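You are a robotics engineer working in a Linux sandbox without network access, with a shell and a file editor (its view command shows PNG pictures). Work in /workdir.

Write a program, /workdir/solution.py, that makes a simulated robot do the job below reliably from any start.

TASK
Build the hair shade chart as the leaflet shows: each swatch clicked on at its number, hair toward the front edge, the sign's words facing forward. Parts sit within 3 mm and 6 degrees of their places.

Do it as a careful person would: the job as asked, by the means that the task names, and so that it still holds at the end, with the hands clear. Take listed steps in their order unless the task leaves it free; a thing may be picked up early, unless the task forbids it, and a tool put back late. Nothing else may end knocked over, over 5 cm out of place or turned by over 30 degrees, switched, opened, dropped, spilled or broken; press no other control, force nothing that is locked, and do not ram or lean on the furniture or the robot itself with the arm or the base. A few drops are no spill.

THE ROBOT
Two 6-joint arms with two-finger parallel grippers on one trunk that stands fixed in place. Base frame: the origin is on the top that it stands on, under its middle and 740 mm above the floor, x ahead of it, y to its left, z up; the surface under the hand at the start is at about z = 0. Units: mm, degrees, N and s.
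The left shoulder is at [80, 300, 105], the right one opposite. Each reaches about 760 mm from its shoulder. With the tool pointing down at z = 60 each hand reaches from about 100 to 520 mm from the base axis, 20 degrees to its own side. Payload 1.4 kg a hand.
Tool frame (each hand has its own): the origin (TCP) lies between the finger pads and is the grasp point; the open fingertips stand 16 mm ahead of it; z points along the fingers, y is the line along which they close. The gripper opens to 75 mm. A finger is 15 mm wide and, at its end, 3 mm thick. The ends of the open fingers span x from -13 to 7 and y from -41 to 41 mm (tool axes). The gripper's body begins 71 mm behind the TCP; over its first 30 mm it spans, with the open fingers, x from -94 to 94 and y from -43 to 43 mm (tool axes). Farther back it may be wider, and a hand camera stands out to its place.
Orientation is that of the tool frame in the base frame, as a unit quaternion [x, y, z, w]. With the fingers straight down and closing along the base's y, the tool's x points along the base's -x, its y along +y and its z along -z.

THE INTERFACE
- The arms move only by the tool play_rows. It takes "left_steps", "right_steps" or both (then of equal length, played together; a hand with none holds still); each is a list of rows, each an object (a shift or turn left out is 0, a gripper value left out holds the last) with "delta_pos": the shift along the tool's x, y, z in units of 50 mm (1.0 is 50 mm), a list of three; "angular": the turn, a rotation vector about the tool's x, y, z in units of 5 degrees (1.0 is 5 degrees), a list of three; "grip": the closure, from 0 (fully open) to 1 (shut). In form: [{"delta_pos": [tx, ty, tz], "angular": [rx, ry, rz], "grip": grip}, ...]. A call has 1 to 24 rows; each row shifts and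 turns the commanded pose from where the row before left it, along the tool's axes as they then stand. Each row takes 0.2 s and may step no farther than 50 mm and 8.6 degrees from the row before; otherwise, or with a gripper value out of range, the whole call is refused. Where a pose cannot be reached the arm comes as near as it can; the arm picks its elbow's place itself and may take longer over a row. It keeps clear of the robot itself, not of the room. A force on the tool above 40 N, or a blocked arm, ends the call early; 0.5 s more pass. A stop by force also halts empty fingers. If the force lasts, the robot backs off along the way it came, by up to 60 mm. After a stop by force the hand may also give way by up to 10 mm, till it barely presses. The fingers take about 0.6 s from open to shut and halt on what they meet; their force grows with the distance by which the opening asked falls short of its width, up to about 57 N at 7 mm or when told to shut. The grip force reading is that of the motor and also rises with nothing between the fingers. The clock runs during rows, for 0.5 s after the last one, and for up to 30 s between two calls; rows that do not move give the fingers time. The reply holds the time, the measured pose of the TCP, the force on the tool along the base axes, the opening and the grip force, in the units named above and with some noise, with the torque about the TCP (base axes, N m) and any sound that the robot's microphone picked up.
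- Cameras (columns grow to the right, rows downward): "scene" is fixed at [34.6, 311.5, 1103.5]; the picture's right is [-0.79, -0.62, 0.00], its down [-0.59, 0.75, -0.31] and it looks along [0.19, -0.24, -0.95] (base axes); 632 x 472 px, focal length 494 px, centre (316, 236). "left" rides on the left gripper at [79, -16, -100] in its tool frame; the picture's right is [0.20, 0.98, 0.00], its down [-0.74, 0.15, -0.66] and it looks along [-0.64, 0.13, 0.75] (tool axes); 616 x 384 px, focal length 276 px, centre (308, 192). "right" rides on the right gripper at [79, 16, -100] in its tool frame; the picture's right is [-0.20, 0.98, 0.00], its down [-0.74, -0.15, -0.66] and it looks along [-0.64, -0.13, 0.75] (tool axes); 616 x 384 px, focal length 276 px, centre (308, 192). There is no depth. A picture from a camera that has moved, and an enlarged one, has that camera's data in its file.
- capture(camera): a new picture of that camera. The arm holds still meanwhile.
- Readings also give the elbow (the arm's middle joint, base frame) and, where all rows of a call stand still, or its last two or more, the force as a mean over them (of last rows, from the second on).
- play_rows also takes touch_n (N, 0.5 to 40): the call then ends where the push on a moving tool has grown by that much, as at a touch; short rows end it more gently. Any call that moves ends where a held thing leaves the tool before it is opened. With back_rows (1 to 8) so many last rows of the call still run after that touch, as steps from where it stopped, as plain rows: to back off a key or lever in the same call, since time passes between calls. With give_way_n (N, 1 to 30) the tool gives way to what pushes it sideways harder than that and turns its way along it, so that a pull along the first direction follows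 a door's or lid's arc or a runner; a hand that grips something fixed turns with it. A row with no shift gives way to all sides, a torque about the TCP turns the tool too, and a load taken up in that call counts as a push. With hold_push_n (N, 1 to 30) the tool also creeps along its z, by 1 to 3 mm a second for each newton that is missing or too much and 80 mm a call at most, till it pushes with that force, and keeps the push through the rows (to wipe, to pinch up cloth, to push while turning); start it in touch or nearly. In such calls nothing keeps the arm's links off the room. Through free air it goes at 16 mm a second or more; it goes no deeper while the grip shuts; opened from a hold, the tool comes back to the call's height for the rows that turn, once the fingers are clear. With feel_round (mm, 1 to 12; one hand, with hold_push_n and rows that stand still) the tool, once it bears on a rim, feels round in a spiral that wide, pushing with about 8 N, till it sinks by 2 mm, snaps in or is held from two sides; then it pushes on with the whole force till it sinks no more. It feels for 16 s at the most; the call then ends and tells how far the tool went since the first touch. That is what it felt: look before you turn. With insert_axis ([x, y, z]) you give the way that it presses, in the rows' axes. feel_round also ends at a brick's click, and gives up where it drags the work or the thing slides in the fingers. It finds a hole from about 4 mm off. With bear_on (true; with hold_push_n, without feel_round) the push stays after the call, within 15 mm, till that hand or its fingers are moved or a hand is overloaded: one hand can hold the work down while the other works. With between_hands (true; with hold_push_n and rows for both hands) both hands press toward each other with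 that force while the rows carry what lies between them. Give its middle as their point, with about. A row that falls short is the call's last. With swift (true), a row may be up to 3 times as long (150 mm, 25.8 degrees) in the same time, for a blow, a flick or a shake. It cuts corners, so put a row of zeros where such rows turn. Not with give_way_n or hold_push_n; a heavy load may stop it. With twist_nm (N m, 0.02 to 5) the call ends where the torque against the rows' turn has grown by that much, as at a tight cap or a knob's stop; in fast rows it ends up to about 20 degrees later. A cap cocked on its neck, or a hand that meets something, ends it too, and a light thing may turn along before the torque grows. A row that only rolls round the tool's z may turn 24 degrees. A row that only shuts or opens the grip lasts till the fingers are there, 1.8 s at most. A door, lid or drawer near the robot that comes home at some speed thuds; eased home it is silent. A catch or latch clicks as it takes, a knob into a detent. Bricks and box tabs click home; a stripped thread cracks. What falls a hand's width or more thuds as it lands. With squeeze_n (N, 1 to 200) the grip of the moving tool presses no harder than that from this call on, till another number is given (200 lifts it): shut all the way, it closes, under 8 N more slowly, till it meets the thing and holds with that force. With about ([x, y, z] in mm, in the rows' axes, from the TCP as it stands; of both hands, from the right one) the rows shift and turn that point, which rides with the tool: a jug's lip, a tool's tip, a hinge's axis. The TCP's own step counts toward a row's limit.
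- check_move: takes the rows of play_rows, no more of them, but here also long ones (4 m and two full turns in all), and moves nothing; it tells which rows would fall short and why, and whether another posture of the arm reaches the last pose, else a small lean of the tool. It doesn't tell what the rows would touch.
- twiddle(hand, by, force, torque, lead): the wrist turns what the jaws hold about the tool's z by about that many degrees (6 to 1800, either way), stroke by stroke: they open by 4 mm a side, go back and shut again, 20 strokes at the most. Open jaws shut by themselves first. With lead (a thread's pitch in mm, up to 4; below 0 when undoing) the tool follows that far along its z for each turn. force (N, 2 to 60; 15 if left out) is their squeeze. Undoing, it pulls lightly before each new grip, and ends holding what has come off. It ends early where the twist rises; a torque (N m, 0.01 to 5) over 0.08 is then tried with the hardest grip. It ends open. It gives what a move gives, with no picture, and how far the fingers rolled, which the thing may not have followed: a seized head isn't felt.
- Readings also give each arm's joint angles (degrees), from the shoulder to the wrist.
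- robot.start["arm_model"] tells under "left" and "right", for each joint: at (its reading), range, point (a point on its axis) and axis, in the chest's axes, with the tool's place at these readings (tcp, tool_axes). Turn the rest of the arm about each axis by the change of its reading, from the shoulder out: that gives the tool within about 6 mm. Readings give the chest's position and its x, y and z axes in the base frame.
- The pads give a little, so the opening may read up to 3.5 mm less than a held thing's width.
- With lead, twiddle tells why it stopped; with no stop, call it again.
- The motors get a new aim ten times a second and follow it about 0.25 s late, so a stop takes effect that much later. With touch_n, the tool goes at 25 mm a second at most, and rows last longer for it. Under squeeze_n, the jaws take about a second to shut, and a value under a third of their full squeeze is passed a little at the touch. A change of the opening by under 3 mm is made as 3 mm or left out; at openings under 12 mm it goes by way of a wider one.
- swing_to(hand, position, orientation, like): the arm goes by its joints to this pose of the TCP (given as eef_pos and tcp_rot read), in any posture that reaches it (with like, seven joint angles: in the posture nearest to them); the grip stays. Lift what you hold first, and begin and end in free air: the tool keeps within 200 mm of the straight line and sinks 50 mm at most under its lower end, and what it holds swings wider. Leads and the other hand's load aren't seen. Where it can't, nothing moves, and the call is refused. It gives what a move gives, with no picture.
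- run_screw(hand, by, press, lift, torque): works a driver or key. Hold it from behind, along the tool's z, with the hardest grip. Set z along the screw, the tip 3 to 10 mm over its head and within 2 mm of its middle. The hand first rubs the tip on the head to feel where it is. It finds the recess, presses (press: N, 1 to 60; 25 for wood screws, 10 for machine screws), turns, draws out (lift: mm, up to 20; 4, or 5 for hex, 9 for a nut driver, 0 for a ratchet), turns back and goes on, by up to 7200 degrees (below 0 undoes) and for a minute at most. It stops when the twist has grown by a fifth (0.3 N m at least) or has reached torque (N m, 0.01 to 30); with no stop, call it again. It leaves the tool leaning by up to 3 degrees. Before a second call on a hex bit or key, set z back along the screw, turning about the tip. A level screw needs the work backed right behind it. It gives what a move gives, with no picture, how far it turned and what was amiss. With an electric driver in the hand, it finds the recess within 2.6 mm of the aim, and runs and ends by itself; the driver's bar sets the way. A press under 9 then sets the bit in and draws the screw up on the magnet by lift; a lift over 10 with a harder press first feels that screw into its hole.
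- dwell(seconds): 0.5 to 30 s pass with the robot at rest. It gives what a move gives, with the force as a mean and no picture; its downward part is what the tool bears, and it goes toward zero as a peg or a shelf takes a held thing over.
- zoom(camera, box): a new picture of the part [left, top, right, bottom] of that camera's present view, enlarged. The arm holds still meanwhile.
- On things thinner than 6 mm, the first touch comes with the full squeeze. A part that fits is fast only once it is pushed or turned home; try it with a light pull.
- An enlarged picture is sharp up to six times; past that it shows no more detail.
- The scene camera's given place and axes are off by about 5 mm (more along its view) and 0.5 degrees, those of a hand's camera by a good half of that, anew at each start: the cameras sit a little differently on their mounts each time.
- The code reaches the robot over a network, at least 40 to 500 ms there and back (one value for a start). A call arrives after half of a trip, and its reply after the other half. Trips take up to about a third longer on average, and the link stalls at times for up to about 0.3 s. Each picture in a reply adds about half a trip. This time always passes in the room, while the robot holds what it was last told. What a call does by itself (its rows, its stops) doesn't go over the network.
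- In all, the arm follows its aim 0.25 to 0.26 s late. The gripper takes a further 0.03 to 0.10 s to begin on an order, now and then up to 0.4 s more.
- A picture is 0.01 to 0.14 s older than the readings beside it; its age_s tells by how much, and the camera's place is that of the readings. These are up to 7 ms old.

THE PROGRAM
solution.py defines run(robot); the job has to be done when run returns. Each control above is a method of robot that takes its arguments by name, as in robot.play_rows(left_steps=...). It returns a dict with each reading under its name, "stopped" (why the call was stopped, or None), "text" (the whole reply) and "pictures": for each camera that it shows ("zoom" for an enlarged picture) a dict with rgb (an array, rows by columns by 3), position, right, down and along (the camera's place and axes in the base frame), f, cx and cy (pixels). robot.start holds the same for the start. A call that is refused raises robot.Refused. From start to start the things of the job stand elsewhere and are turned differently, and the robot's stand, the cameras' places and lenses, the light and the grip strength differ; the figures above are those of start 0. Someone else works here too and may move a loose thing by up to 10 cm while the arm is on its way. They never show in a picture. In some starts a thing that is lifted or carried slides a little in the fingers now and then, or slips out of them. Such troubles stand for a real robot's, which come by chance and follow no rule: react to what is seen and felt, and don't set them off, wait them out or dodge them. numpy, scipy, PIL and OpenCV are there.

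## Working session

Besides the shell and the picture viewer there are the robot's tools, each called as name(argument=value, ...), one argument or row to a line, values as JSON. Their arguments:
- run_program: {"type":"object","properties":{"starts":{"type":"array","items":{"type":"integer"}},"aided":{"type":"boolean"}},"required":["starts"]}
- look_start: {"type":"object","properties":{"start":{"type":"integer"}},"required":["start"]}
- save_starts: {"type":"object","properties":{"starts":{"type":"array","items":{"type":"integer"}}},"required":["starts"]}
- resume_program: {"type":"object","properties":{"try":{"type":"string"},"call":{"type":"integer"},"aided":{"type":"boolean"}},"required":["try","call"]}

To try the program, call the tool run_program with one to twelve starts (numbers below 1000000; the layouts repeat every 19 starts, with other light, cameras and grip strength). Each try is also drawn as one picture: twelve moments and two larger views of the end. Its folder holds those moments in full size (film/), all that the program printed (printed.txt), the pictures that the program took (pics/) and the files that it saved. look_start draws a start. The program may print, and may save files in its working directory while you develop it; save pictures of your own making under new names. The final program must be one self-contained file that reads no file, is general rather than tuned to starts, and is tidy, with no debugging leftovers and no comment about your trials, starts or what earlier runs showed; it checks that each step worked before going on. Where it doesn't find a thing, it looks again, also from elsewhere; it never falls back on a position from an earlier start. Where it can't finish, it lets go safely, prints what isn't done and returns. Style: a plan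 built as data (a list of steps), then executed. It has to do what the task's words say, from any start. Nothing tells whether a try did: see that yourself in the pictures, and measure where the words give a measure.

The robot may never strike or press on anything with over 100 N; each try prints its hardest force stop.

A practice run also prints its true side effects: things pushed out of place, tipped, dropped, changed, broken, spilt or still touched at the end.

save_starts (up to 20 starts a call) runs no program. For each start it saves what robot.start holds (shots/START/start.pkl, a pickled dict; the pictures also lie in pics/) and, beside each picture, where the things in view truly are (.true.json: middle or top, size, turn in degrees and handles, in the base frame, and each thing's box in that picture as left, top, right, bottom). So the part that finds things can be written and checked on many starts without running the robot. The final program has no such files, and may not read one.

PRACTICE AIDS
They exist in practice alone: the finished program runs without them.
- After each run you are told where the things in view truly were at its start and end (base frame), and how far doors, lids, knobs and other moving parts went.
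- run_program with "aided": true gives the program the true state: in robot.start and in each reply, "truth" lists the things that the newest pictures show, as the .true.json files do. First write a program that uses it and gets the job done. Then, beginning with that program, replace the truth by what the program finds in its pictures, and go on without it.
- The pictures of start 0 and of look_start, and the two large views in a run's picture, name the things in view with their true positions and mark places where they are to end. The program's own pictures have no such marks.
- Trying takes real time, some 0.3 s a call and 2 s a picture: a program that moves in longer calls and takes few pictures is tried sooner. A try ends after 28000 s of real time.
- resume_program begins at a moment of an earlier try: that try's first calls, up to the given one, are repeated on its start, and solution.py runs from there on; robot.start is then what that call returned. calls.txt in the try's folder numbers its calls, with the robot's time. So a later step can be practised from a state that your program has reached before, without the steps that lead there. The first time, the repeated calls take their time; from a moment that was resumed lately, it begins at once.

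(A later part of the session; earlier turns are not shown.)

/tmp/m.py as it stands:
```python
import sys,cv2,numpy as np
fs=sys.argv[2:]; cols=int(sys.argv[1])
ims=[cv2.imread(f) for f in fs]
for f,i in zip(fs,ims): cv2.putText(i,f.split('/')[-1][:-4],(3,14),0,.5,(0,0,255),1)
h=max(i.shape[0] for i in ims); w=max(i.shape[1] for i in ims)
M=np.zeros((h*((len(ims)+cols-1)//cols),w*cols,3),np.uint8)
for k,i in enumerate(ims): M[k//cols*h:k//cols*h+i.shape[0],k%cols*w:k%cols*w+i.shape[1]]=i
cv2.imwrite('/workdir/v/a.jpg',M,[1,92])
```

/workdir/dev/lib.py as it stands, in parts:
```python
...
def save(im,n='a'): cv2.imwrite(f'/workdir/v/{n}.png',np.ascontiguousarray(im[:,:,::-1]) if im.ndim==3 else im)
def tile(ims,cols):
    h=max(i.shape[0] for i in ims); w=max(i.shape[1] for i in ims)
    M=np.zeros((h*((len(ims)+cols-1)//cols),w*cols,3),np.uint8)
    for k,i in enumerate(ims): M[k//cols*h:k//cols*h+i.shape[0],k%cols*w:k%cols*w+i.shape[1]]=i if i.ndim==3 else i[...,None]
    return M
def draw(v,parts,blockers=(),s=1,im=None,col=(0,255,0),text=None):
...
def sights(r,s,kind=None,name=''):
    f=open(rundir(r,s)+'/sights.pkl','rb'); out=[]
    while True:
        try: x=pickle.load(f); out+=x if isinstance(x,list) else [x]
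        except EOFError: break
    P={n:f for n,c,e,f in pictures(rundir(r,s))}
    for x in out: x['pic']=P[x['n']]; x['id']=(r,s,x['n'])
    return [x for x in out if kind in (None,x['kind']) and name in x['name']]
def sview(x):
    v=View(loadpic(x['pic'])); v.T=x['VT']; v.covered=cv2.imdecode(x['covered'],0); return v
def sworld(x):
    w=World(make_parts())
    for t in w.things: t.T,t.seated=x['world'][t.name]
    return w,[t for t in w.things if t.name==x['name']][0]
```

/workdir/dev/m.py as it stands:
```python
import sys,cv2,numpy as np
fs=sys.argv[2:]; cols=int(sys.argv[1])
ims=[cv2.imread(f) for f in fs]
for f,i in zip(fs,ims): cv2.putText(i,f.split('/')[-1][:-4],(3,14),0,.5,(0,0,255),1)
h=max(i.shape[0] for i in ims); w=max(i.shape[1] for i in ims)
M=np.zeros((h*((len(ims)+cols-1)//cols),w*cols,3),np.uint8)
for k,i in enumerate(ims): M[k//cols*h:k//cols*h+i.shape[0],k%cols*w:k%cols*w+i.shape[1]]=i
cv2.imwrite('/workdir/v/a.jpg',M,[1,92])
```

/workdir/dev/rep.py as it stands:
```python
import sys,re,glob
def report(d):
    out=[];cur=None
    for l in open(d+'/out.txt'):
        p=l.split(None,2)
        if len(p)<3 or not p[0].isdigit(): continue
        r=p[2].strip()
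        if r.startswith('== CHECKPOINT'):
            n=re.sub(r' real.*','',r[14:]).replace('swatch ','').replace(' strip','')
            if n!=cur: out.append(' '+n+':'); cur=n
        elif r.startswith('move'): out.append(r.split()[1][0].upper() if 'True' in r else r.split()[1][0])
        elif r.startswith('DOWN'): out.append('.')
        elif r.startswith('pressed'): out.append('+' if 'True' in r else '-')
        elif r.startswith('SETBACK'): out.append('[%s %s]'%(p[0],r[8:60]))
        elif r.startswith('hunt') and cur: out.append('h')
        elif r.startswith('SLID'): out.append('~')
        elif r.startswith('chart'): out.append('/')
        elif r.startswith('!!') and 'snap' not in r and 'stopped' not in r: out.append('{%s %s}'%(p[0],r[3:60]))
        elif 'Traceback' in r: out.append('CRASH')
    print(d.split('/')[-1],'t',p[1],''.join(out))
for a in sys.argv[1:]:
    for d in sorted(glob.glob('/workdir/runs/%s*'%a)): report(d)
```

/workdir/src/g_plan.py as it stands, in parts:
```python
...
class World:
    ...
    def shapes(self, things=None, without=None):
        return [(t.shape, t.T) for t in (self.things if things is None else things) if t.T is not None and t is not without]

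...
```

run_program(
  starts=[259418,346483,955309,399872,698340,954789],
)

```text
start 259418: the program ran to its end; ended at 1520 s after 633 calls; force stops 0; side effects: none; picture: runs/044_start259418/film.png
truly, at the start (base frame, mm): chart base middle [337.0, 48.0, 15.0], turned -88.0 degrees; sign post middle [229.0, -407.0, 35.0], turned -68.0 degrees; sign post middle [427.0, -363.0, 41.0], turned 7.0 degrees; chart sign middle [470.0, -240.0, 37.0], turned -90.0 degrees; fashion shade strip middle [335.0, 380.0, 16.0], turned -90.0 degrees; natural shade strip middle [227.0, 380.0, 16.0], turned -90.0 degrees; warm shade strip middle [443.0, 380.0, 16.0], turned -90.0 degrees; hair swatch middle [299.0, -291.0, 14.0], turned -90.0 degrees; hair swatch middle [385.0, -238.0, 14.0], turned -90.0 degrees; hair swatch middle [213.0, -185.0, 14.0], turned -90.0 degrees; hair swatch middle [299.0, -132.0, 14.0], turned -90.0 degrees; hair swatch middle [385.0, -132.0, 14.0], turned -90.0 degrees; hair swatch middle [217.0, -295.0, 14.0], turned -10.0 degrees; hair swatch middle [299.0, -185.0, 14.0], turned -90.0 degrees; hair swatch middle [299.0, -238.0, 14.0], turned -90.0 degrees; hair swatch middle [213.0, -238.0, 14.0], turned -90.0 degrees
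truly, at the end (base frame, mm): chart base middle [337.0, 48.0, 15.0], turned -88.0 degrees; sign post middle [468.0, -48.0, 51.0], turned 92.0 degrees; sign post middle [461.0, 152.0, 51.0], turned -88.0 degrees; chart sign middle [465.0, 52.0, 63.0], turned -88.0 degrees; fashion shade strip middle [233.0, 44.0, 26.0], turned -88.0 degrees; natural shade strip middle [401.0, 50.0, 26.0], turned -88.0 degrees; warm shade strip middle [317.0, 47.0, 26.0], turned -88.0 degrees; hair swatch middle [391.0, 129.0, 29.0], turned -91.0 degrees; hair swatch middle [393.0, 76.0, 29.0], turned -88.0 degrees; hair swatch middle [394.0, 24.0, 29.0], turned -89.0 degrees; hair swatch middle [396.0, -28.0, 29.0], turned -88.0 degrees; hair swatch middle [307.0, 125.0, 29.0], turned -90.0 degrees; hair swatch middle [309.0, 73.0, 29.0], turned -88.0 degrees; hair swatch middle [311.0, 21.0, 29.0], turned -88.0 degrees; hair swatch middle [312.0, -31.0, 29.0], turned -87.0 degrees; hair swatch middle [223.0, 122.0, 29.0], turned -88.0 degrees
Setback: it does not go in
Setback: it does not go in
The shade chart is built.

start 346483: the program ran to its end; ended at 1145 s after 498 calls; force stops 0; side effects: none; picture: runs/044_start346483/film.png
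truly, at the start (base frame, mm): chart base middle [346.0, 69.0, 15.0], turned -89.0 degrees; sign post middle [435.0, -369.0, 41.0], turned 44.0 degrees; sign post middle [349.0, -328.0, 41.0], turned -82.0 degrees; chart sign middle [470.0, -240.0, 37.0], turned -90.0 degrees; fashion shade strip middle [335.0, 380.0, 16.0], turned -90.0 degrees; natural shade strip middle [227.0, 380.0, 16.0], turned -90.0 degrees; warm shade strip middle [443.0, 380.0, 16.0], turned -90.0 degrees; hair swatch middle [299.0, -291.0, 14.0], turned -90.0 degrees; hair swatch middle [385.0, -238.0, 14.0], turned -90.0 degrees; hair swatch middle [213.0, -185.0, 14.0], turned -90.0 degrees; hair swatch middle [299.0, -132.0, 14.0], turned -90.0 degrees; hair swatch middle [385.0, -132.0, 14.0], turned -90.0 degrees; hair swatch middle [213.0, -291.0, 14.0], turned -90.0 degrees; hair swatch middle [299.0, -185.0, 14.0], turned -90.0 degrees; hair swatch middle [299.0, -238.0, 14.0], turned -90.0 degrees; hair swatch middle [213.0, -238.0, 14.0], turned -90.0 degrees
truly, at the end (base frame, mm): chart base middle [346.0, 69.0, 15.0], turned -89.0 degrees; sign post middle [471.0, 172.0, 51.0], turned -89.0 degrees; sign post middle [476.0, -28.0, 51.0], turned 91.0 degrees; chart sign middle [474.0, 71.0, 63.0], turned -89.0 degrees; fashion shade strip middle [242.0, 66.0, 26.0], turned -89.0 degrees; natural shade strip middle [409.0, 70.0, 26.0], turned -89.0 degrees; warm shade strip middle [326.0, 68.0, 26.0], turned -88.0 degrees; hair swatch middle [400.0, 148.0, 29.0], turned -88.0 degrees; hair swatch middle [401.0, 96.0, 29.0], turned -88.0 degrees; hair swatch middle [402.0, 44.0, 29.0], turned -89.0 degrees; hair swatch middle [404.0, -8.0, 29.0], turned -89.0 degrees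; hair swatch middle [316.0, 145.0, 29.0], turned -87.0 degrees; hair swatch middle [318.0, 94.0, 29.0], turned -89.0 degrees; hair swatch middle [319.0, 42.0, 29.0], turned -88.0 degrees; hair swatch middle [321.0, -10.0, 29.0], turned -88.0 degrees; hair swatch middle [232.0, 144.0, 29.0], turned -89.0 degrees
The shade chart is built.

start 955309: the program ran to its end; ended at 1088 s after 516 calls; force stops 0; side effects: none; picture: runs/044_start955309/film.png
truly, at the start (base frame, mm): chart base middle [347.0, 56.0, 15.0], turned -93.0 degrees; sign post middle [466.0, -410.0, 9.0], turned -90.0 degrees; sign post middle [250.0, -406.0, 35.0], turned 131.0 degrees; chart sign middle [470.0, -240.0, 37.0], turned -90.0 degrees; fashion shade strip middle [335.0, 380.0, 16.0], turned -90.0 degrees; natural shade strip middle [227.0, 380.0, 16.0], turned -90.0 degrees; warm shade strip middle [443.0, 380.0, 16.0], turned -90.0 degrees; hair swatch middle [299.0, -291.0, 14.0], turned -90.0 degrees; hair swatch middle [385.0, -238.0, 14.0], turned -90.0 degrees; hair swatch middle [213.0, -185.0, 14.0], turned -90.0 degrees; hair swatch middle [299.0, -132.0, 14.0], turned -90.0 degrees; hair swatch middle [385.0, -132.0, 14.0], turned -90.0 degrees; hair swatch middle [213.0, -291.0, 14.0], turned -90.0 degrees; hair swatch middle [299.0, -185.0, 14.0], turned -90.0 degrees; hair swatch middle [299.0, -238.0, 14.0], turned -90.0 degrees; hair swatch middle [213.0, -238.0, 14.0], turned -90.0 degrees
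truly, at the end (base frame, mm): chart base middle [347.0, 56.0, 15.0], turned -93.0 degrees; sign post middle [469.0, -52.0, 51.0], turned 86.0 degrees; sign post middle [481.0, 148.0, 51.0], turned -93.0 degrees; chart sign middle [475.0, 47.0, 63.0], turned -93.0 degrees; fashion shade strip middle [243.0, 62.0, 26.0], turned -93.0 degrees; natural shade strip middle [410.0, 53.0, 26.0], turned -93.0 degrees; warm shade strip middle [327.0, 57.0, 26.0], turned -93.0 degrees; hair swatch middle [408.0, 131.0, 29.0], turned -93.0 degrees; hair swatch middle [404.0, 79.0, 29.0], turned -93.0 degrees; hair swatch middle [401.0, 27.0, 29.0], turned -94.0 degrees; hair swatch middle [398.0, -25.0, 29.0], turned -95.0 degrees; hair swatch middle [324.0, 135.0, 29.0], turned -93.0 degrees; hair swatch middle [321.0, 83.0, 29.0], turned -93.0 degrees; hair swatch middle [318.0, 32.0, 29.0], turned -94.0 degrees; hair swatch middle [315.0, -20.0, 29.0], turned -94.0 degrees; hair swatch middle [240.0, 140.0, 29.0], turned -93.0 degrees
The shade chart is built.

start 399872: the program ran to its end; ended at 1101 s after 513 calls; force stops 0; side effects: none; picture: runs/044_start399872/film.png
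truly, at the start (base frame, mm): chart base middle [339.0, 67.0, 15.0], turned -94.0 degrees; sign post middle [530.0, -294.0, 9.0], turned -1.0 degrees; sign post middle [375.0, -428.0, 9.0], turned -104.0 degrees; chart sign middle [470.0, -240.0, 37.0], turned -90.0 degrees; fashion shade strip middle [335.0, 380.0, 16.0], turned -90.0 degrees; natural shade strip middle [227.0, 380.0, 16.0], turned -90.0 degrees; warm shade strip middle [443.0, 380.0, 16.0], turned -90.0 degrees; hair swatch middle [299.0, -291.0, 14.0], turned -90.0 degrees; hair swatch middle [385.0, -238.0, 14.0], turned -90.0 degrees; hair swatch middle [213.0, -185.0, 14.0], turned -90.0 degrees; hair swatch middle [299.0, -132.0, 14.0], turned -90.0 degrees; hair swatch middle [385.0, -132.0, 14.0], turned -90.0 degrees; hair swatch middle [213.0, -291.0, 14.0], turned -90.0 degrees; hair swatch middle [299.0, -185.0, 14.0], turned -90.0 degrees; hair swatch middle [297.0, -242.0, 14.0], turned 71.0 degrees; hair swatch middle [213.0, -238.0, 14.0], turned -90.0 degrees
truly, at the end (base frame, mm): chart base middle [339.0, 67.0, 15.0], turned -94.0 degrees; sign post middle [460.0, -42.0, 51.0], turned 86.0 degrees; sign post middle [473.0, 158.0, 51.0], turned -93.0 degrees; chart sign middle [467.0, 57.0, 63.0], turned -94.0 degrees; fashion shade strip middle [235.0, 73.0, 26.0], turned -94.0 degrees; natural shade strip middle [402.0, 62.0, 26.0], turned -94.0 degrees; warm shade strip middle [319.0, 68.0, 26.0], turned -93.0 degrees; hair swatch middle [401.0, 141.0, 29.0], turned -96.0 degrees; hair swatch middle [397.0, 89.0, 29.0], turned -95.0 degrees; hair swatch middle [393.0, 37.0, 29.0], turned -94.0 degrees; hair swatch middle [390.0, -16.0, 29.0], turned -93.0 degrees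; hair swatch middle [316.0, 146.0, 29.0], turned -93.0 degrees; hair swatch middle [313.0, 95.0, 29.0], turned -95.0 degrees; hair swatch middle [310.0, 42.0, 29.0], turned -94.0 degrees; hair swatch middle [307.0, -9.0, 29.0], turned -94.0 degrees; hair swatch middle [233.0, 151.0, 29.0], turned -93.0 degrees
The shade chart is built.

start 698340: the program ran to its end; ended at 1518 s after 674 calls; force stops 0; side effects: none; picture: runs/044_start698340/film.png
truly, at the start (base frame, mm): chart base middle [350.0, 13.0, 15.0], turned -92.0 degrees; sign post middle [216.0, -460.0, 35.0], turned 93.0 degrees; chart sign middle [470.0, -290.0, 37.0], turned -90.0 degrees; fashion shade strip middle [341.0, 362.0, 16.0], turned -90.0 degrees; natural shade strip middle [233.0, 363.0, 16.0], turned -90.0 degrees; warm shade strip middle [449.0, 362.0, 16.0], turned -90.0 degrees; hair swatch middle [299.0, -341.0, 14.0], turned -90.0 degrees; hair swatch middle [385.0, -288.0, 14.0], turned -90.0 degrees; hair swatch middle [213.0, -235.0, 14.0], turned -90.0 degrees; hair swatch middle [299.0, -182.0, 14.0], turned -90.0 degrees; hair swatch middle [385.0, -182.0, 14.0], turned -90.0 degrees; hair swatch middle [213.0, -341.0, 14.0], turned -90.0 degrees; hair swatch middle [310.0, -228.0, 14.0], turned 86.0 degrees; hair swatch middle [299.0, -288.0, 14.0], turned -90.0 degrees; hair swatch middle [213.0, -288.0, 14.0], turned -90.0 degrees; hair swatch middle [394.0, -352.0, 14.0], turned -75.0 degrees
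truly, at the end (base frame, mm): chart base middle [350.0, 13.0, 15.0], turned -92.0 degrees; sign post middle [481.0, 109.0, 51.0], turned -92.0 degrees; sign post middle [476.0, -91.0, 51.0], turned 87.0 degrees; chart sign middle [479.0, 9.0, 63.0], turned -92.0 degrees; fashion shade strip middle [247.0, 15.0, 26.0], turned -92.0 degrees; natural shade strip middle [414.0, 10.0, 26.0], turned -91.0 degrees; warm shade strip middle [330.0, 13.0, 26.0], turned -92.0 degrees; hair swatch middle [409.0, 89.0, 29.0], turned -93.0 degrees; hair swatch middle [407.0, 36.0, 29.0], turned -92.0 degrees; hair swatch middle [406.0, -15.0, 29.0], turned -93.0 degrees; hair swatch middle [405.0, -68.0, 29.0], turned -91.0 degrees; hair swatch middle [325.0, 91.0, 29.0], turned -94.0 degrees; hair swatch middle [323.0, 39.0, 29.0], turned -93.0 degrees; hair swatch middle [322.0, -13.0, 29.0], turned -92.0 degrees; hair swatch middle [320.0, -65.0, 29.0], turned -92.0 degrees; hair swatch middle [242.0, 93.0, 29.0], turned -92.0 degrees
Setback: stopped in row 4 (right hand): the held thing left the tool; the commanded pose is now the measured one
Setback: stopped in row 5 (right hand): the held thing left the tool; the commanded pose is now the measured one
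Setback: it is not where it seemed to be
Setback: stopped in row 6 (right hand): the held thing left the tool; the commanded pose is now the measured one
The shade chart is built.

start 954789: the program ran to its end; ended at 1340 s after 549 calls; force stops 0; side effects: none; picture: runs/044_start954789/film.png
truly, at the start (base frame, mm): chart base middle [339.0, 110.0, 15.0], turned -87.0 degrees; sign post middle [536.0, -249.0, 9.0], turned -89.0 degrees; sign post middle [435.0, -304.0, 41.0], turned 99.0 degrees; chart sign middle [466.0, -200.0, 37.0], turned -93.0 degrees; fashion shade strip middle [335.0, 430.0, 16.0], turned -90.0 degrees; natural shade strip middle [227.0, 430.0, 16.0], turned -90.0 degrees; warm shade strip middle [485.0, 483.0, 17.0], turned -101.0 degrees; hair swatch middle [292.0, -241.0, 14.0], turned -93.0 degrees; hair swatch middle [381.0, -193.0, 14.0], turned -93.0 degrees; hair swatch middle [212.0, -130.0, 14.0], turned -93.0 degrees; hair swatch middle [301.0, -82.0, 14.0], turned -93.0 degrees; hair swatch middle [387.0, -87.0, 14.0], turned -93.0 degrees; hair swatch middle [206.0, -235.0, 14.0], turned -93.0 degrees; hair swatch middle [298.0, -135.0, 14.0], turned -93.0 degrees; hair swatch middle [295.0, -188.0, 14.0], turned -93.0 degrees; hair swatch middle [209.0, -183.0, 14.0], turned -93.0 degrees
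truly, at the end (base frame, mm): chart base middle [339.0, 110.0, 15.0], turned -87.0 degrees; sign post middle [473.0, 18.0, 51.0], turned 93.0 degrees; sign post middle [460.0, 218.0, 51.0], turned -86.0 degrees; chart sign middle [467.0, 117.0, 63.0], turned -86.0 degrees; fashion shade strip middle [235.0, 104.0, 26.0], turned -87.0 degrees; natural shade strip middle [402.0, 115.0, 26.0], turned -87.0 degrees; warm shade strip middle [319.0, 109.0, 26.0], turned -86.0 degrees; hair swatch middle [390.0, 192.0, 29.0], turned -87.0 degrees; hair swatch middle [393.0, 141.0, 29.0], turned -89.0 degrees; hair swatch middle [397.0, 88.0, 29.0], turned -86.0 degrees; hair swatch middle [400.0, 36.0, 29.0], turned -87.0 degrees; hair swatch middle [306.0, 187.0, 29.0], turned -88.0 degrees; hair swatch middle [310.0, 134.0, 29.0], turned -86.0 degrees; hair swatch middle [313.0, 83.0, 29.0], turned -86.0 degrees; hair swatch middle [316.0, 31.0, 29.0], turned -86.0 degrees; hair swatch middle [223.0, 182.0, 29.0], turned -88.0 degrees
Setback: it does not go in
The shade chart is built.
```

```bash
cd /workdir; python dev/rep.py 44 2>&1 | tail -30 | cut -c1-220; grep -E "SETBACK|SLID" runs/044_*/out.txt | cut -c1-120
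```

```text
runs/044_start259418/out.txt:84 237 SETBACK it does not go in
runs/044_start259418/out.txt:154 409 SETBACK it does not go in
runs/044_start259418/out.txt:602 1439   SLID
runs/044_start698340/out.txt:447 989 SETBACK stopped in row 4 (right hand): the held thing left the tool; the commanded 
runs/044_start698340/out.txt:520 1138 SETBACK stopped in row 5 (right hand): the held thing left the tool; the commanded
runs/044_start698340/out.txt:543 1179 SETBACK it is not where it seemed to be
runs/044_start698340/out.txt:567 1227 SETBACK stopped in row 6 (right hand): the held thing left the tool; the commanded
runs/044_start954789/out.txt:471 1144 SETBACK it does not go in
```

```bash
cd /workdir && python dev/rep.py 044 2>&1 | tail -30 | cut -c1-200; f=runs/044_start259418/out.txt; awk '$1>=40 && $1<=200' $f | grep -E "DOWN|in hand| move|RESULT|look left True|lying" | cut -c1-150 | head -75
```

```text
044_start259418 t 1520  natural:L........[84 it does not go in]/L........[154 it does not go in]/L. warm:L. fashion:L./ 1.0:rL.+ 4.0:R.+ 7.0:R.+ 10.0:R.+/ 5.6:R.+ 6.4:R.+ 8.3:R.+ 9.5:R.+/ V2:rR.+ B1:r
044_start346483 t 1145  natural:L. warm:L. fashion:L./ 1.0:rrL.+ 4.0:R.+ 7.0:R.+ 10.0:R.+/ 5.6:R.+ 6.4:rR.+ 8.3:R.+ 9.5:R.+/ V2:rR.+ B1:R. T3:L.+ S1:R.+/ left post:rL. right post:R./ sign:R../ end:
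044_start399872 t 1100  natural:L. warm:L. fashion:L./ 1.0:rL.+ 4.0:R..+ 7.0:R.+ 10.0:R.+/ 5.6:R.+ 6.4:rR.+ 8.3:R.+ 9.5:R.+/ V2:rR.+ B1:R.+ T3:R.+ S1:R.+/ left post:rL. right post:rhrrrhR./ sign:R../ 
044_start698340 t 1518  natural:L. warm:L. fashion:L./ 1.0:R.+ 4.0:R. 7.0:rR.+ 10.0:R.+/ 5.6:R.+ 6.4:rR.+ 8.3:rR.+ 9.5:R.+/ V2:rR.+ B1:R.+ T3:R.+ S1:R./ left post:rL. right post:rrr[447 stopped in row
044_start954789 t 1340  natural:L. warm:L. fashion:L./ 1.0:rL.+ 4.0:rL.+ 7.0:L.+ 10.0:R.+/ 5.6:L.+ 6.4:rL..+ 8.3:R.+ 9.5:R./ V2:L.+ B1:R.+ T3:R.+ S1:R.+/ left post:rL. right post:rrL.hL........[471 it
044_start955309 t 1088  natural:L. warm:L. fashion:L./ 1.0:rL.+ 4.0:R..+ 7.0:R.+ 10.0:R.+/ 5.6:R.+ 6.4:rR.+ 8.3:R.+ 9.5:R.+/ V2:rR.+ B1:R.+ T3:L.+ S1:R./ left post:rL. right post:rhrrR./ sign:R../ end
41 114  move left 0.02 True  [395.39 45.34 16. ] 2 0 grip [ 0. -0.13 -0.99] [32.1 0. 12.5]
44 123   lying natural strip [ 0.03 0.09 0.19 -0.01 0.47 0.06] [0.37 0.76 0. ]
49 135   look left True [-2.13 -1.92 -1.76 -0.24 -0.64 0.42] sigma [2.6 2.52 2.32 0.54 0.54 0.53] 0.52 163
49 135   in hand natural strip [-0.48 0.25 -0.06 -0. -0.12 0.11] [0.5 0.74 0. ]
51 139   look left True [-1.79 -0.6 0.24 -0.16 -0.07 0.28] sigma [1.93 1.45 1.61 0.44 0.46 0.42] 0.55 137
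51 139   in hand natural strip [-0.33 0.28 -0.26 -0.03 -0.25 0.03] [0.48 0.76 0. ]
53 149   DOWN [[-0.56 -0.08 10.95] [-0.16 -0.07 9.92]] [-0.1 0.9 3.1]
55 152   look left True [-1.33 -0.13 0.48 -0.06 -0.18 0.12] sigma [1.74 1.33 1.49 0.4 0.44 0.38] 0.55 134
55 152   in hand natural strip [-0.29 0.18 -0.56 0.15 0.06 -0.05] [0.48 0.74 0. ]
57 160   DOWN [[-1.07 1.18 11.15] [-1.19 1.17 9.92]] [-0.8 -0.2 2.8]
59 163   look left True [-0.9 -0.06 0.4 -0.17 -0.16 0.23] sigma [1.63 1.27 1.42 0.38 0.42 0.36] 0.56 133
59 163   in hand natural strip [-0.13 0.19 -0.86 0.23 0.31 -0.08] [0.5 0.74 0. ]
60 170   DOWN [[ 0.1 0.08 11.77] [ 0.04 0.07 10.21]] [-1.1 0.6 3.5]
62 173   look left True [-0.7 -0.04 0.27 0.01 -0.21 0.09] sigma [1.51 1.22 1.35 0.36 0.4 0.35] 0.55 138
62 173   in hand natural strip [-0.15 0.12 -1.01 0.36 0.67 -0.01] [0.5 0.73 0. ]
66 186   DOWN [[-0.66 -1.11 12.38] [-0.97 -1.13 10.25]] [ 0.4 -0.5 3.8]
68 190   look left True [-0.68 -0.25 0.05 -0.05 -0.22 0.11] sigma [1.46 1.2 1.32 0.35 0.39 0.34] 0.56 130
68 190   in hand natural strip [-0.04 0.12 -1.17 0.46 1.22 -0.03] [0.5 0.72 0. ]
70 197   DOWN [[-0.66 2.64 10.57] [-0.4 2.65 9.75]] [-1. 1.2 4. ]
72 201   look left True [-0.18 0.07 0.17 -0.05 -0.15 0.12] sigma [1.42 1.18 1.29 0.34 0.38 0.33] 0.56 135
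72 201   in hand natural strip [-0.07 0.1 -1.16 0.46 1.16 0.05] [0.49 0.7 0. ]
74 208   DOWN [[ 1.9 -1.44 11.03] [ 0.97 -1.47 10.72]] [-0.3 -0.5 4.6]
76 212   look left True [-0.66 0.07 0.22 -0.17 -0.05 0.19] sigma [1.38 1.15 1.26 0.33 0.38 0.32] 0.58 128
76 212   in hand natural strip [-0.15 0.05 -1.09 0.5 1.3 0.12] [0.49 0.71 0. ]
78 221   DOWN [[ 3.25 0.61 11.62] [ 2.96 0.6 11.15]] [ 2.2 -1.5 6.4]
80 225   look left True [-0.47 -0.49 0.65 -0.25 -0.27 0.11] sigma [1.34 1.14 1.23 0.32 0.36 0.31] 0.57 136
80 225   in hand natural strip [ 0.05 0.11 -1.31 0.52 1.36 0.08] [0.5 0.72 0. ]
84 237   DOWN [[-3.76 0.75 12.22] [-3.74 0.75 11.3 ]] [ 0.3 -0.6 4.9]
109 286  move left 0.73 True  [395.4 45.35 16. ] 2 0 grip [ 0. -0.13 -0.99] [32.1 0. 12.5]
112 292   lying natural strip [-0.1 -0.13 -0.14 -0.04 -0.05 0.08] [0.37 0.76 0. ]
117 305   look left True [-0.34 -0.86 -0.07 -0.04 -0.21 0.17] sigma [1.37 1.17 1.25 0.33 0.37 0.32] 0.55 144
117 305   in hand natural strip [ 0.89 0.2 0.14 -0.02 0.05 -0.12] [0.5 0.73 0. ]
119 309   look left True [-0.25 -0.07 0.14 -0.06 -0.06 0.17] sigma [1.28 1.09 1.19 0.31 0.35 0.3 ] 0.54 137
119 309   in hand natural strip [ 1. 0.25 -0.04 -0.02 0.08 -0.18] [0.48 0.74 0. ]
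121 318   DOWN [[ 0.07 -0.26 11.15] [ 0.54 -0.26 9.11]] [-2.1 0.9 3.6]
123 321   look left True [-0.22 -0.01 0.18 -0.12 -0.09 0.14] sigma [1.27 1.09 1.18 0.31 0.35 0.3 ] 0.54 137
123 321   in hand natural strip [ 1.14 0.17 -0.43 0.14 0.7 -0.27] [0.5 0.72 0. ]
126 332   DOWN [[-1.25 1.29 11.1 ] [-1.52 1.28 10.29]] [ 0.8 -0.9 5.8]
128 335   look left True [-0.62 0.05 0.41 -0.09 -0.01 0.1 ] sigma [1.24 1.07 1.16 0.3 0.34 0.29] 0.54 141
128 335   in hand natural strip [ 1.09 0.12 -0.42 0.15 0.97 -0.27] [0.5 0.72 0. ]
131 345   DOWN [[ 0.88 0.84 11.45] [ 0.66 0.83 10.44]] [ 1.3 -0.2 6.7]
133 349   look left True [-0.53 -0.47 0.73 -0.36 -0.33 0.03] sigma [1.22 1.06 1.14 0.3 0.33 0.29] 0.57 141
133 349   in hand natural strip [ 1.19 0.14 -0.56 0.2 1.28 -0.28] [0.5 0.71 0. ]
137 362   DOWN [[-1.21 0.66 12.25] [-1.89 0.63 10.46]] [ 0.4 -0.6 4.7]
139 365   look left True [-0.33 0.24 0.2 0.01 -0.02 0.04] sigma [1.22 1.07 1.14 0.3 0.33 0.29] 0.57 137
139 365   in hand natural strip [ 1.27 0.11 -0.8 0.31 1.92 -0.19] [0.5 0.71 0. ]
141 373   DOWN [[-0.12 1.42 11.69] [-0.02 1.41 9.77]] [ 1.1 -0.2 6.9]
143 376   look left True [-0.55 -0.5 0.17 0. -0.06 0.18] sigma [1.2 1.05 1.13 0.29 0.33 0.29] 0.56 136
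143 376   in hand natural strip [ 1.34 0.09 -0.99 0.36 2.38 -0.19] [0.5 0.72 0. ]
145 384   DOWN [[ 0.9 -1.21 11.61] [ 0.73 -1.22 9.98]] [0. 0. 4.8]
147 387   look left True [-0.37 -0.11 0.35 -0.12 0.04 0.15] sigma [1.2 1.06 1.13 0.29 0.33 0.28] 0.58 107
147 387   in hand natural strip [ 1.29 0.06 -1.01 0.42 2.88 -0.16] [0.49 0.73 0. ]
149 395   DOWN [[ 2.26 0.71 12.05] [ 2.37 0.71 10.06]] [-2.7 1.1 4.9]
151 398   look left True [-0.24 -0.42 1.2 -0.19 -0.07 0.04] sigma [1.24 1.11 1.14 0.3 0.32 0.29] 0.6 122
151 398   in hand natural strip [ 1.42 0.09 -1.16 0.44 3.29 -0.21] [0.5 0.72 0. ]
154 409   DOWN [[-2.71 -0.75 13.69] [-2.87 -0.77 11. ]] [-0.9 0.1 6. ]
179 456  move left 1.17 True  [395.41 45.35 16. ] 2 0 grip [ 0. -0.38 -0.92] [ 32.1 -52. 12.5]
182 462   lying natural strip [ 0.26 -0.49 -0.18 -0.11 -0.07 -0.02] [0.39 0.73 0. ]
187 475   look left True [ 0.48 0.17 -0.14 0.43 -0.15 -0.2 ] sigma [1.69 1.56 1.53 0.37 0.38 0.36] 0.51 148
187 475   in hand natural strip [ 0.49 0.43 -0.37 0.04 -0.09 0.11] [0.43 0.7 0. ]
189 479   look left True [ 2.6 2.14 0.47 0.45 0.1 -0.44] sigma [1.44 1.28 1.37 0.34 0.37 0.34] 0.69 125
189 479   in hand natural strip [ 0.38 0.33 -0.25 0.09 -0.11 0.17] [0.42 0.7 0. ]
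191 488   DOWN [[ 0.54 -0.18 -0.52] [-0.03 -0.2 -0.98]] [ 1.3 -2.6 2.3]
194 492   look left True [-0.77 0.63 0.77 -0.16 -0.29 -0.01] sigma [1.27 1.18 1.27 0.32 0.35 0.32] 0.51 188
194 492   lying natural strip [ 1. 4.21 -1.17 0.3 1.04 0.38] [0.44 0.75 0. ]
194 492   RESULT natural strip [ 1.09 4.19 -1.17 0.33 1.03 0.38]
194 492  move left 0.01 True  [311.45 42.82 16. ] 2 0 grip [ 0. -0.26 -0.97] [32.1 0. 12.5]
196 496   lying warm strip [ 0.01 -0.08 0.1 0.07 0.41 -0.16] [0.53 0.83 0. ]
```

```bash
cd /workdir && f=runs/044_start954789/out.txt; awk '$1>=425 && $1<=510' $f | grep -E "DOWN|in hand| move|RESULT|slid|lying" | cut -c1-150 | head -50
```

```text
429 1018   in hand right post [-0.23 0.08 -0.41 -0.14 0.48 -0.05] [0.46 0.66 0.12]
429 1018   slid? right post [-0.34 0.11 -0.3 -0.23 0.58 -0.15] [0.46 0.67 0.12]
431 1022   in hand right post [-0.29 0.05 -0.28 -0.24 0.35 0. ] [0.43 0.69 0.12]
431 1022   slid? right post [-0.34 0.03 -0.26 -0.29 0.46 -0.02] [0.43 0.7 0.12]
433 1032   DOWN [[ 2.1 -0.14 -1.46]] [-0.3 0.3 0.8]
436 1035   lying right post [ 4.5 0.48 -2.98 1.08 -1.61 -0.13] [0.71 0.91 0.35]
436 1035   RESULT right post [-11.9 -2.34 -4.59 -1.7 4.85 1.04]
436 1035  move left 0.16 True  [467.21 12.69 16. ] -177 0 grip [-0.38 0. -0.92] [ 0. 0. 54.]
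438 1040   lying right post [ 0.51 0.09 0.07 -0.42 1.1 -0.4 ] [0.74 0.88 0.35]
444 1052   in hand right post [-1.29 1.55 -0.84 -0.52 0.25 0.22] [0.68 0.81 0. ]
444 1052   slid? right post [-0.91 1.28 1.75 -0.5 8.25 -0.43] [0.67 0.67 0. ]
446 1056   in hand right post [-0.74 1.51 -1.26 -0.45 0.72 0.11] [0.62 0.84 0. ]
446 1056   slid? right post [ 0.29 1.19 -2.21 -0.69 2.01 -0.29] [0.61 0.84 0. ]
448 1065   DOWN [[ 0.35 -3.76 7.63]] [-0.3 -0.5 1.1]
450 1069   in hand right post [-0.55 1.43 -1.41 -0.46 1.05 0.11] [0.61 0.84 0. ]
450 1069   slid? right post [ 7.75 0.92 9.45 -1.52 -3.96 0.17] [0.6 0.74 0. ]
451 1076   DOWN [[ 0.58 -4.02 8.13]] [ 1.1 -0.7 4.4]
453 1080   in hand right post [-0.64 1.45 -1.39 -0.41 1.01 0.1 ] [0.63 0.85 0. ]
453 1080   slid? right post [ 3.94 1.28 5.32 -0.81 -0.69 0.04] [0.59 0.88 0. ]
454 1086   DOWN [[ 2.3 -2.58 7.93]] [-0.1 0.5 2.3]
456 1090   in hand right post [-0.68 1.44 -1.36 -0.42 1.01 0.1 ] [0.63 0.84 0. ]
456 1090   slid? right post [ 2.72 1.27 3.88 -0.67 1.63 -0.13] [0.57 0.83 0. ]
458 1099   DOWN [[-0.87 -3.67 7.82]] [-0.3 1. 3.1]
460 1103   in hand right post [-0.63 1.37 -1.45 -0.46 1.1 0.17] [0.63 0.85 0. ]
460 1103   slid? right post [ 4.45 1.03 4.7 -1.06 -1.13 0.13] [0.58 0.84 0. ]
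461 1110   DOWN [[-0.67 -2.79 8.04]] [ 0.1 -0.2 2.3]
463 1114   in hand right post [-0.69 1.4 -1.4 -0.46 1.15 0.15] [0.61 0.84 0. ]
463 1114   slid? right post [ 0.18 1.11 -2.23 -0.68 2.31 -0.15] [0.6 0.85 0. ]
465 1123   DOWN [[ 2.07 -5.55 7.93]] [-0.7 -0.1 2.3]
467 1127   in hand right post [-0.61 1.39 -1.5 -0.37 1.2 0.1 ] [0.63 0.85 0. ]
467 1127   slid? right post [ 2.81 1.21 3.56 -0.6 1.89 -0.14] [0.56 0.85 0.15]
468 1134   DOWN [[ 3.13 -3.23 7.34]] [-2.3 1.3 3.8]
470 1138   in hand right post [-0.67 1.35 -1.49 -0.43 1.29 0.18] [0.65 0.83 0. ]
470 1138   slid? right post [ 3.96 1.15 4.94 -0.85 -0.37 0.12] [0.62 0.84 0. ]
471 1144   DOWN [[-2.2 -4.17 8.05]] [0.2 0.2 2.7]
494 1194  move right 0.5 True  [467.11 12.6 16. ] -177 0 grip [-0.5 0. -0.87] [ 0. 0. 54.]
496 1200   lying right post [-3.03 -5.16 3.26 -1.38 2.19 0.66] [0.67 0.9 0.35]
496 1200  move left 0.56 True  [467.11 12.6 16. ] -177 0 grip [ 0. 0.5 -0.87] [ 0. 0. 54.]
500 1214   lying right post [-2.33 -3.04 -0.47 -1.69 1.16 2.33] [0.82 0.83 0.7 ]
```

```bash
cd /workdir && cat > dev/t45.py <<'E'
exec(open('/workdir/dev/lib.py').read())
X={x['n']:x for x in sights(44,259418) if 'natural' in x['name']}
ims=[]
for n in (51,128,189,194):
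    x=X[n]; v=sview(x); w,t=sworld(x)
    v.covered[:]=0
    im=draw(v,w.shapes([w.base]),s=3); im=draw(v,w.shapes([p for p in w.things if p not in (w.base,t)]),s=3,im=im,col=(255,0,0))
    ims.append(im[450:860,:1500] if n<150 else cv2.resize(im,None,fx=.5,fy=.5,interpolation=cv2.INTER_AREA))
save(tile(ims[:2],1)); save(tile(ims[2:],2),'b')
E
python dev/t45.py; python dev/m.py 2 runs/044_start954789/s0431_held.jpg runs/044_start954789/s0436_lying.jpg runs/044_start954789/s0438_lying.jpg runs/044_start954789/s0453_held.jpg
```

```text
(no output)
```

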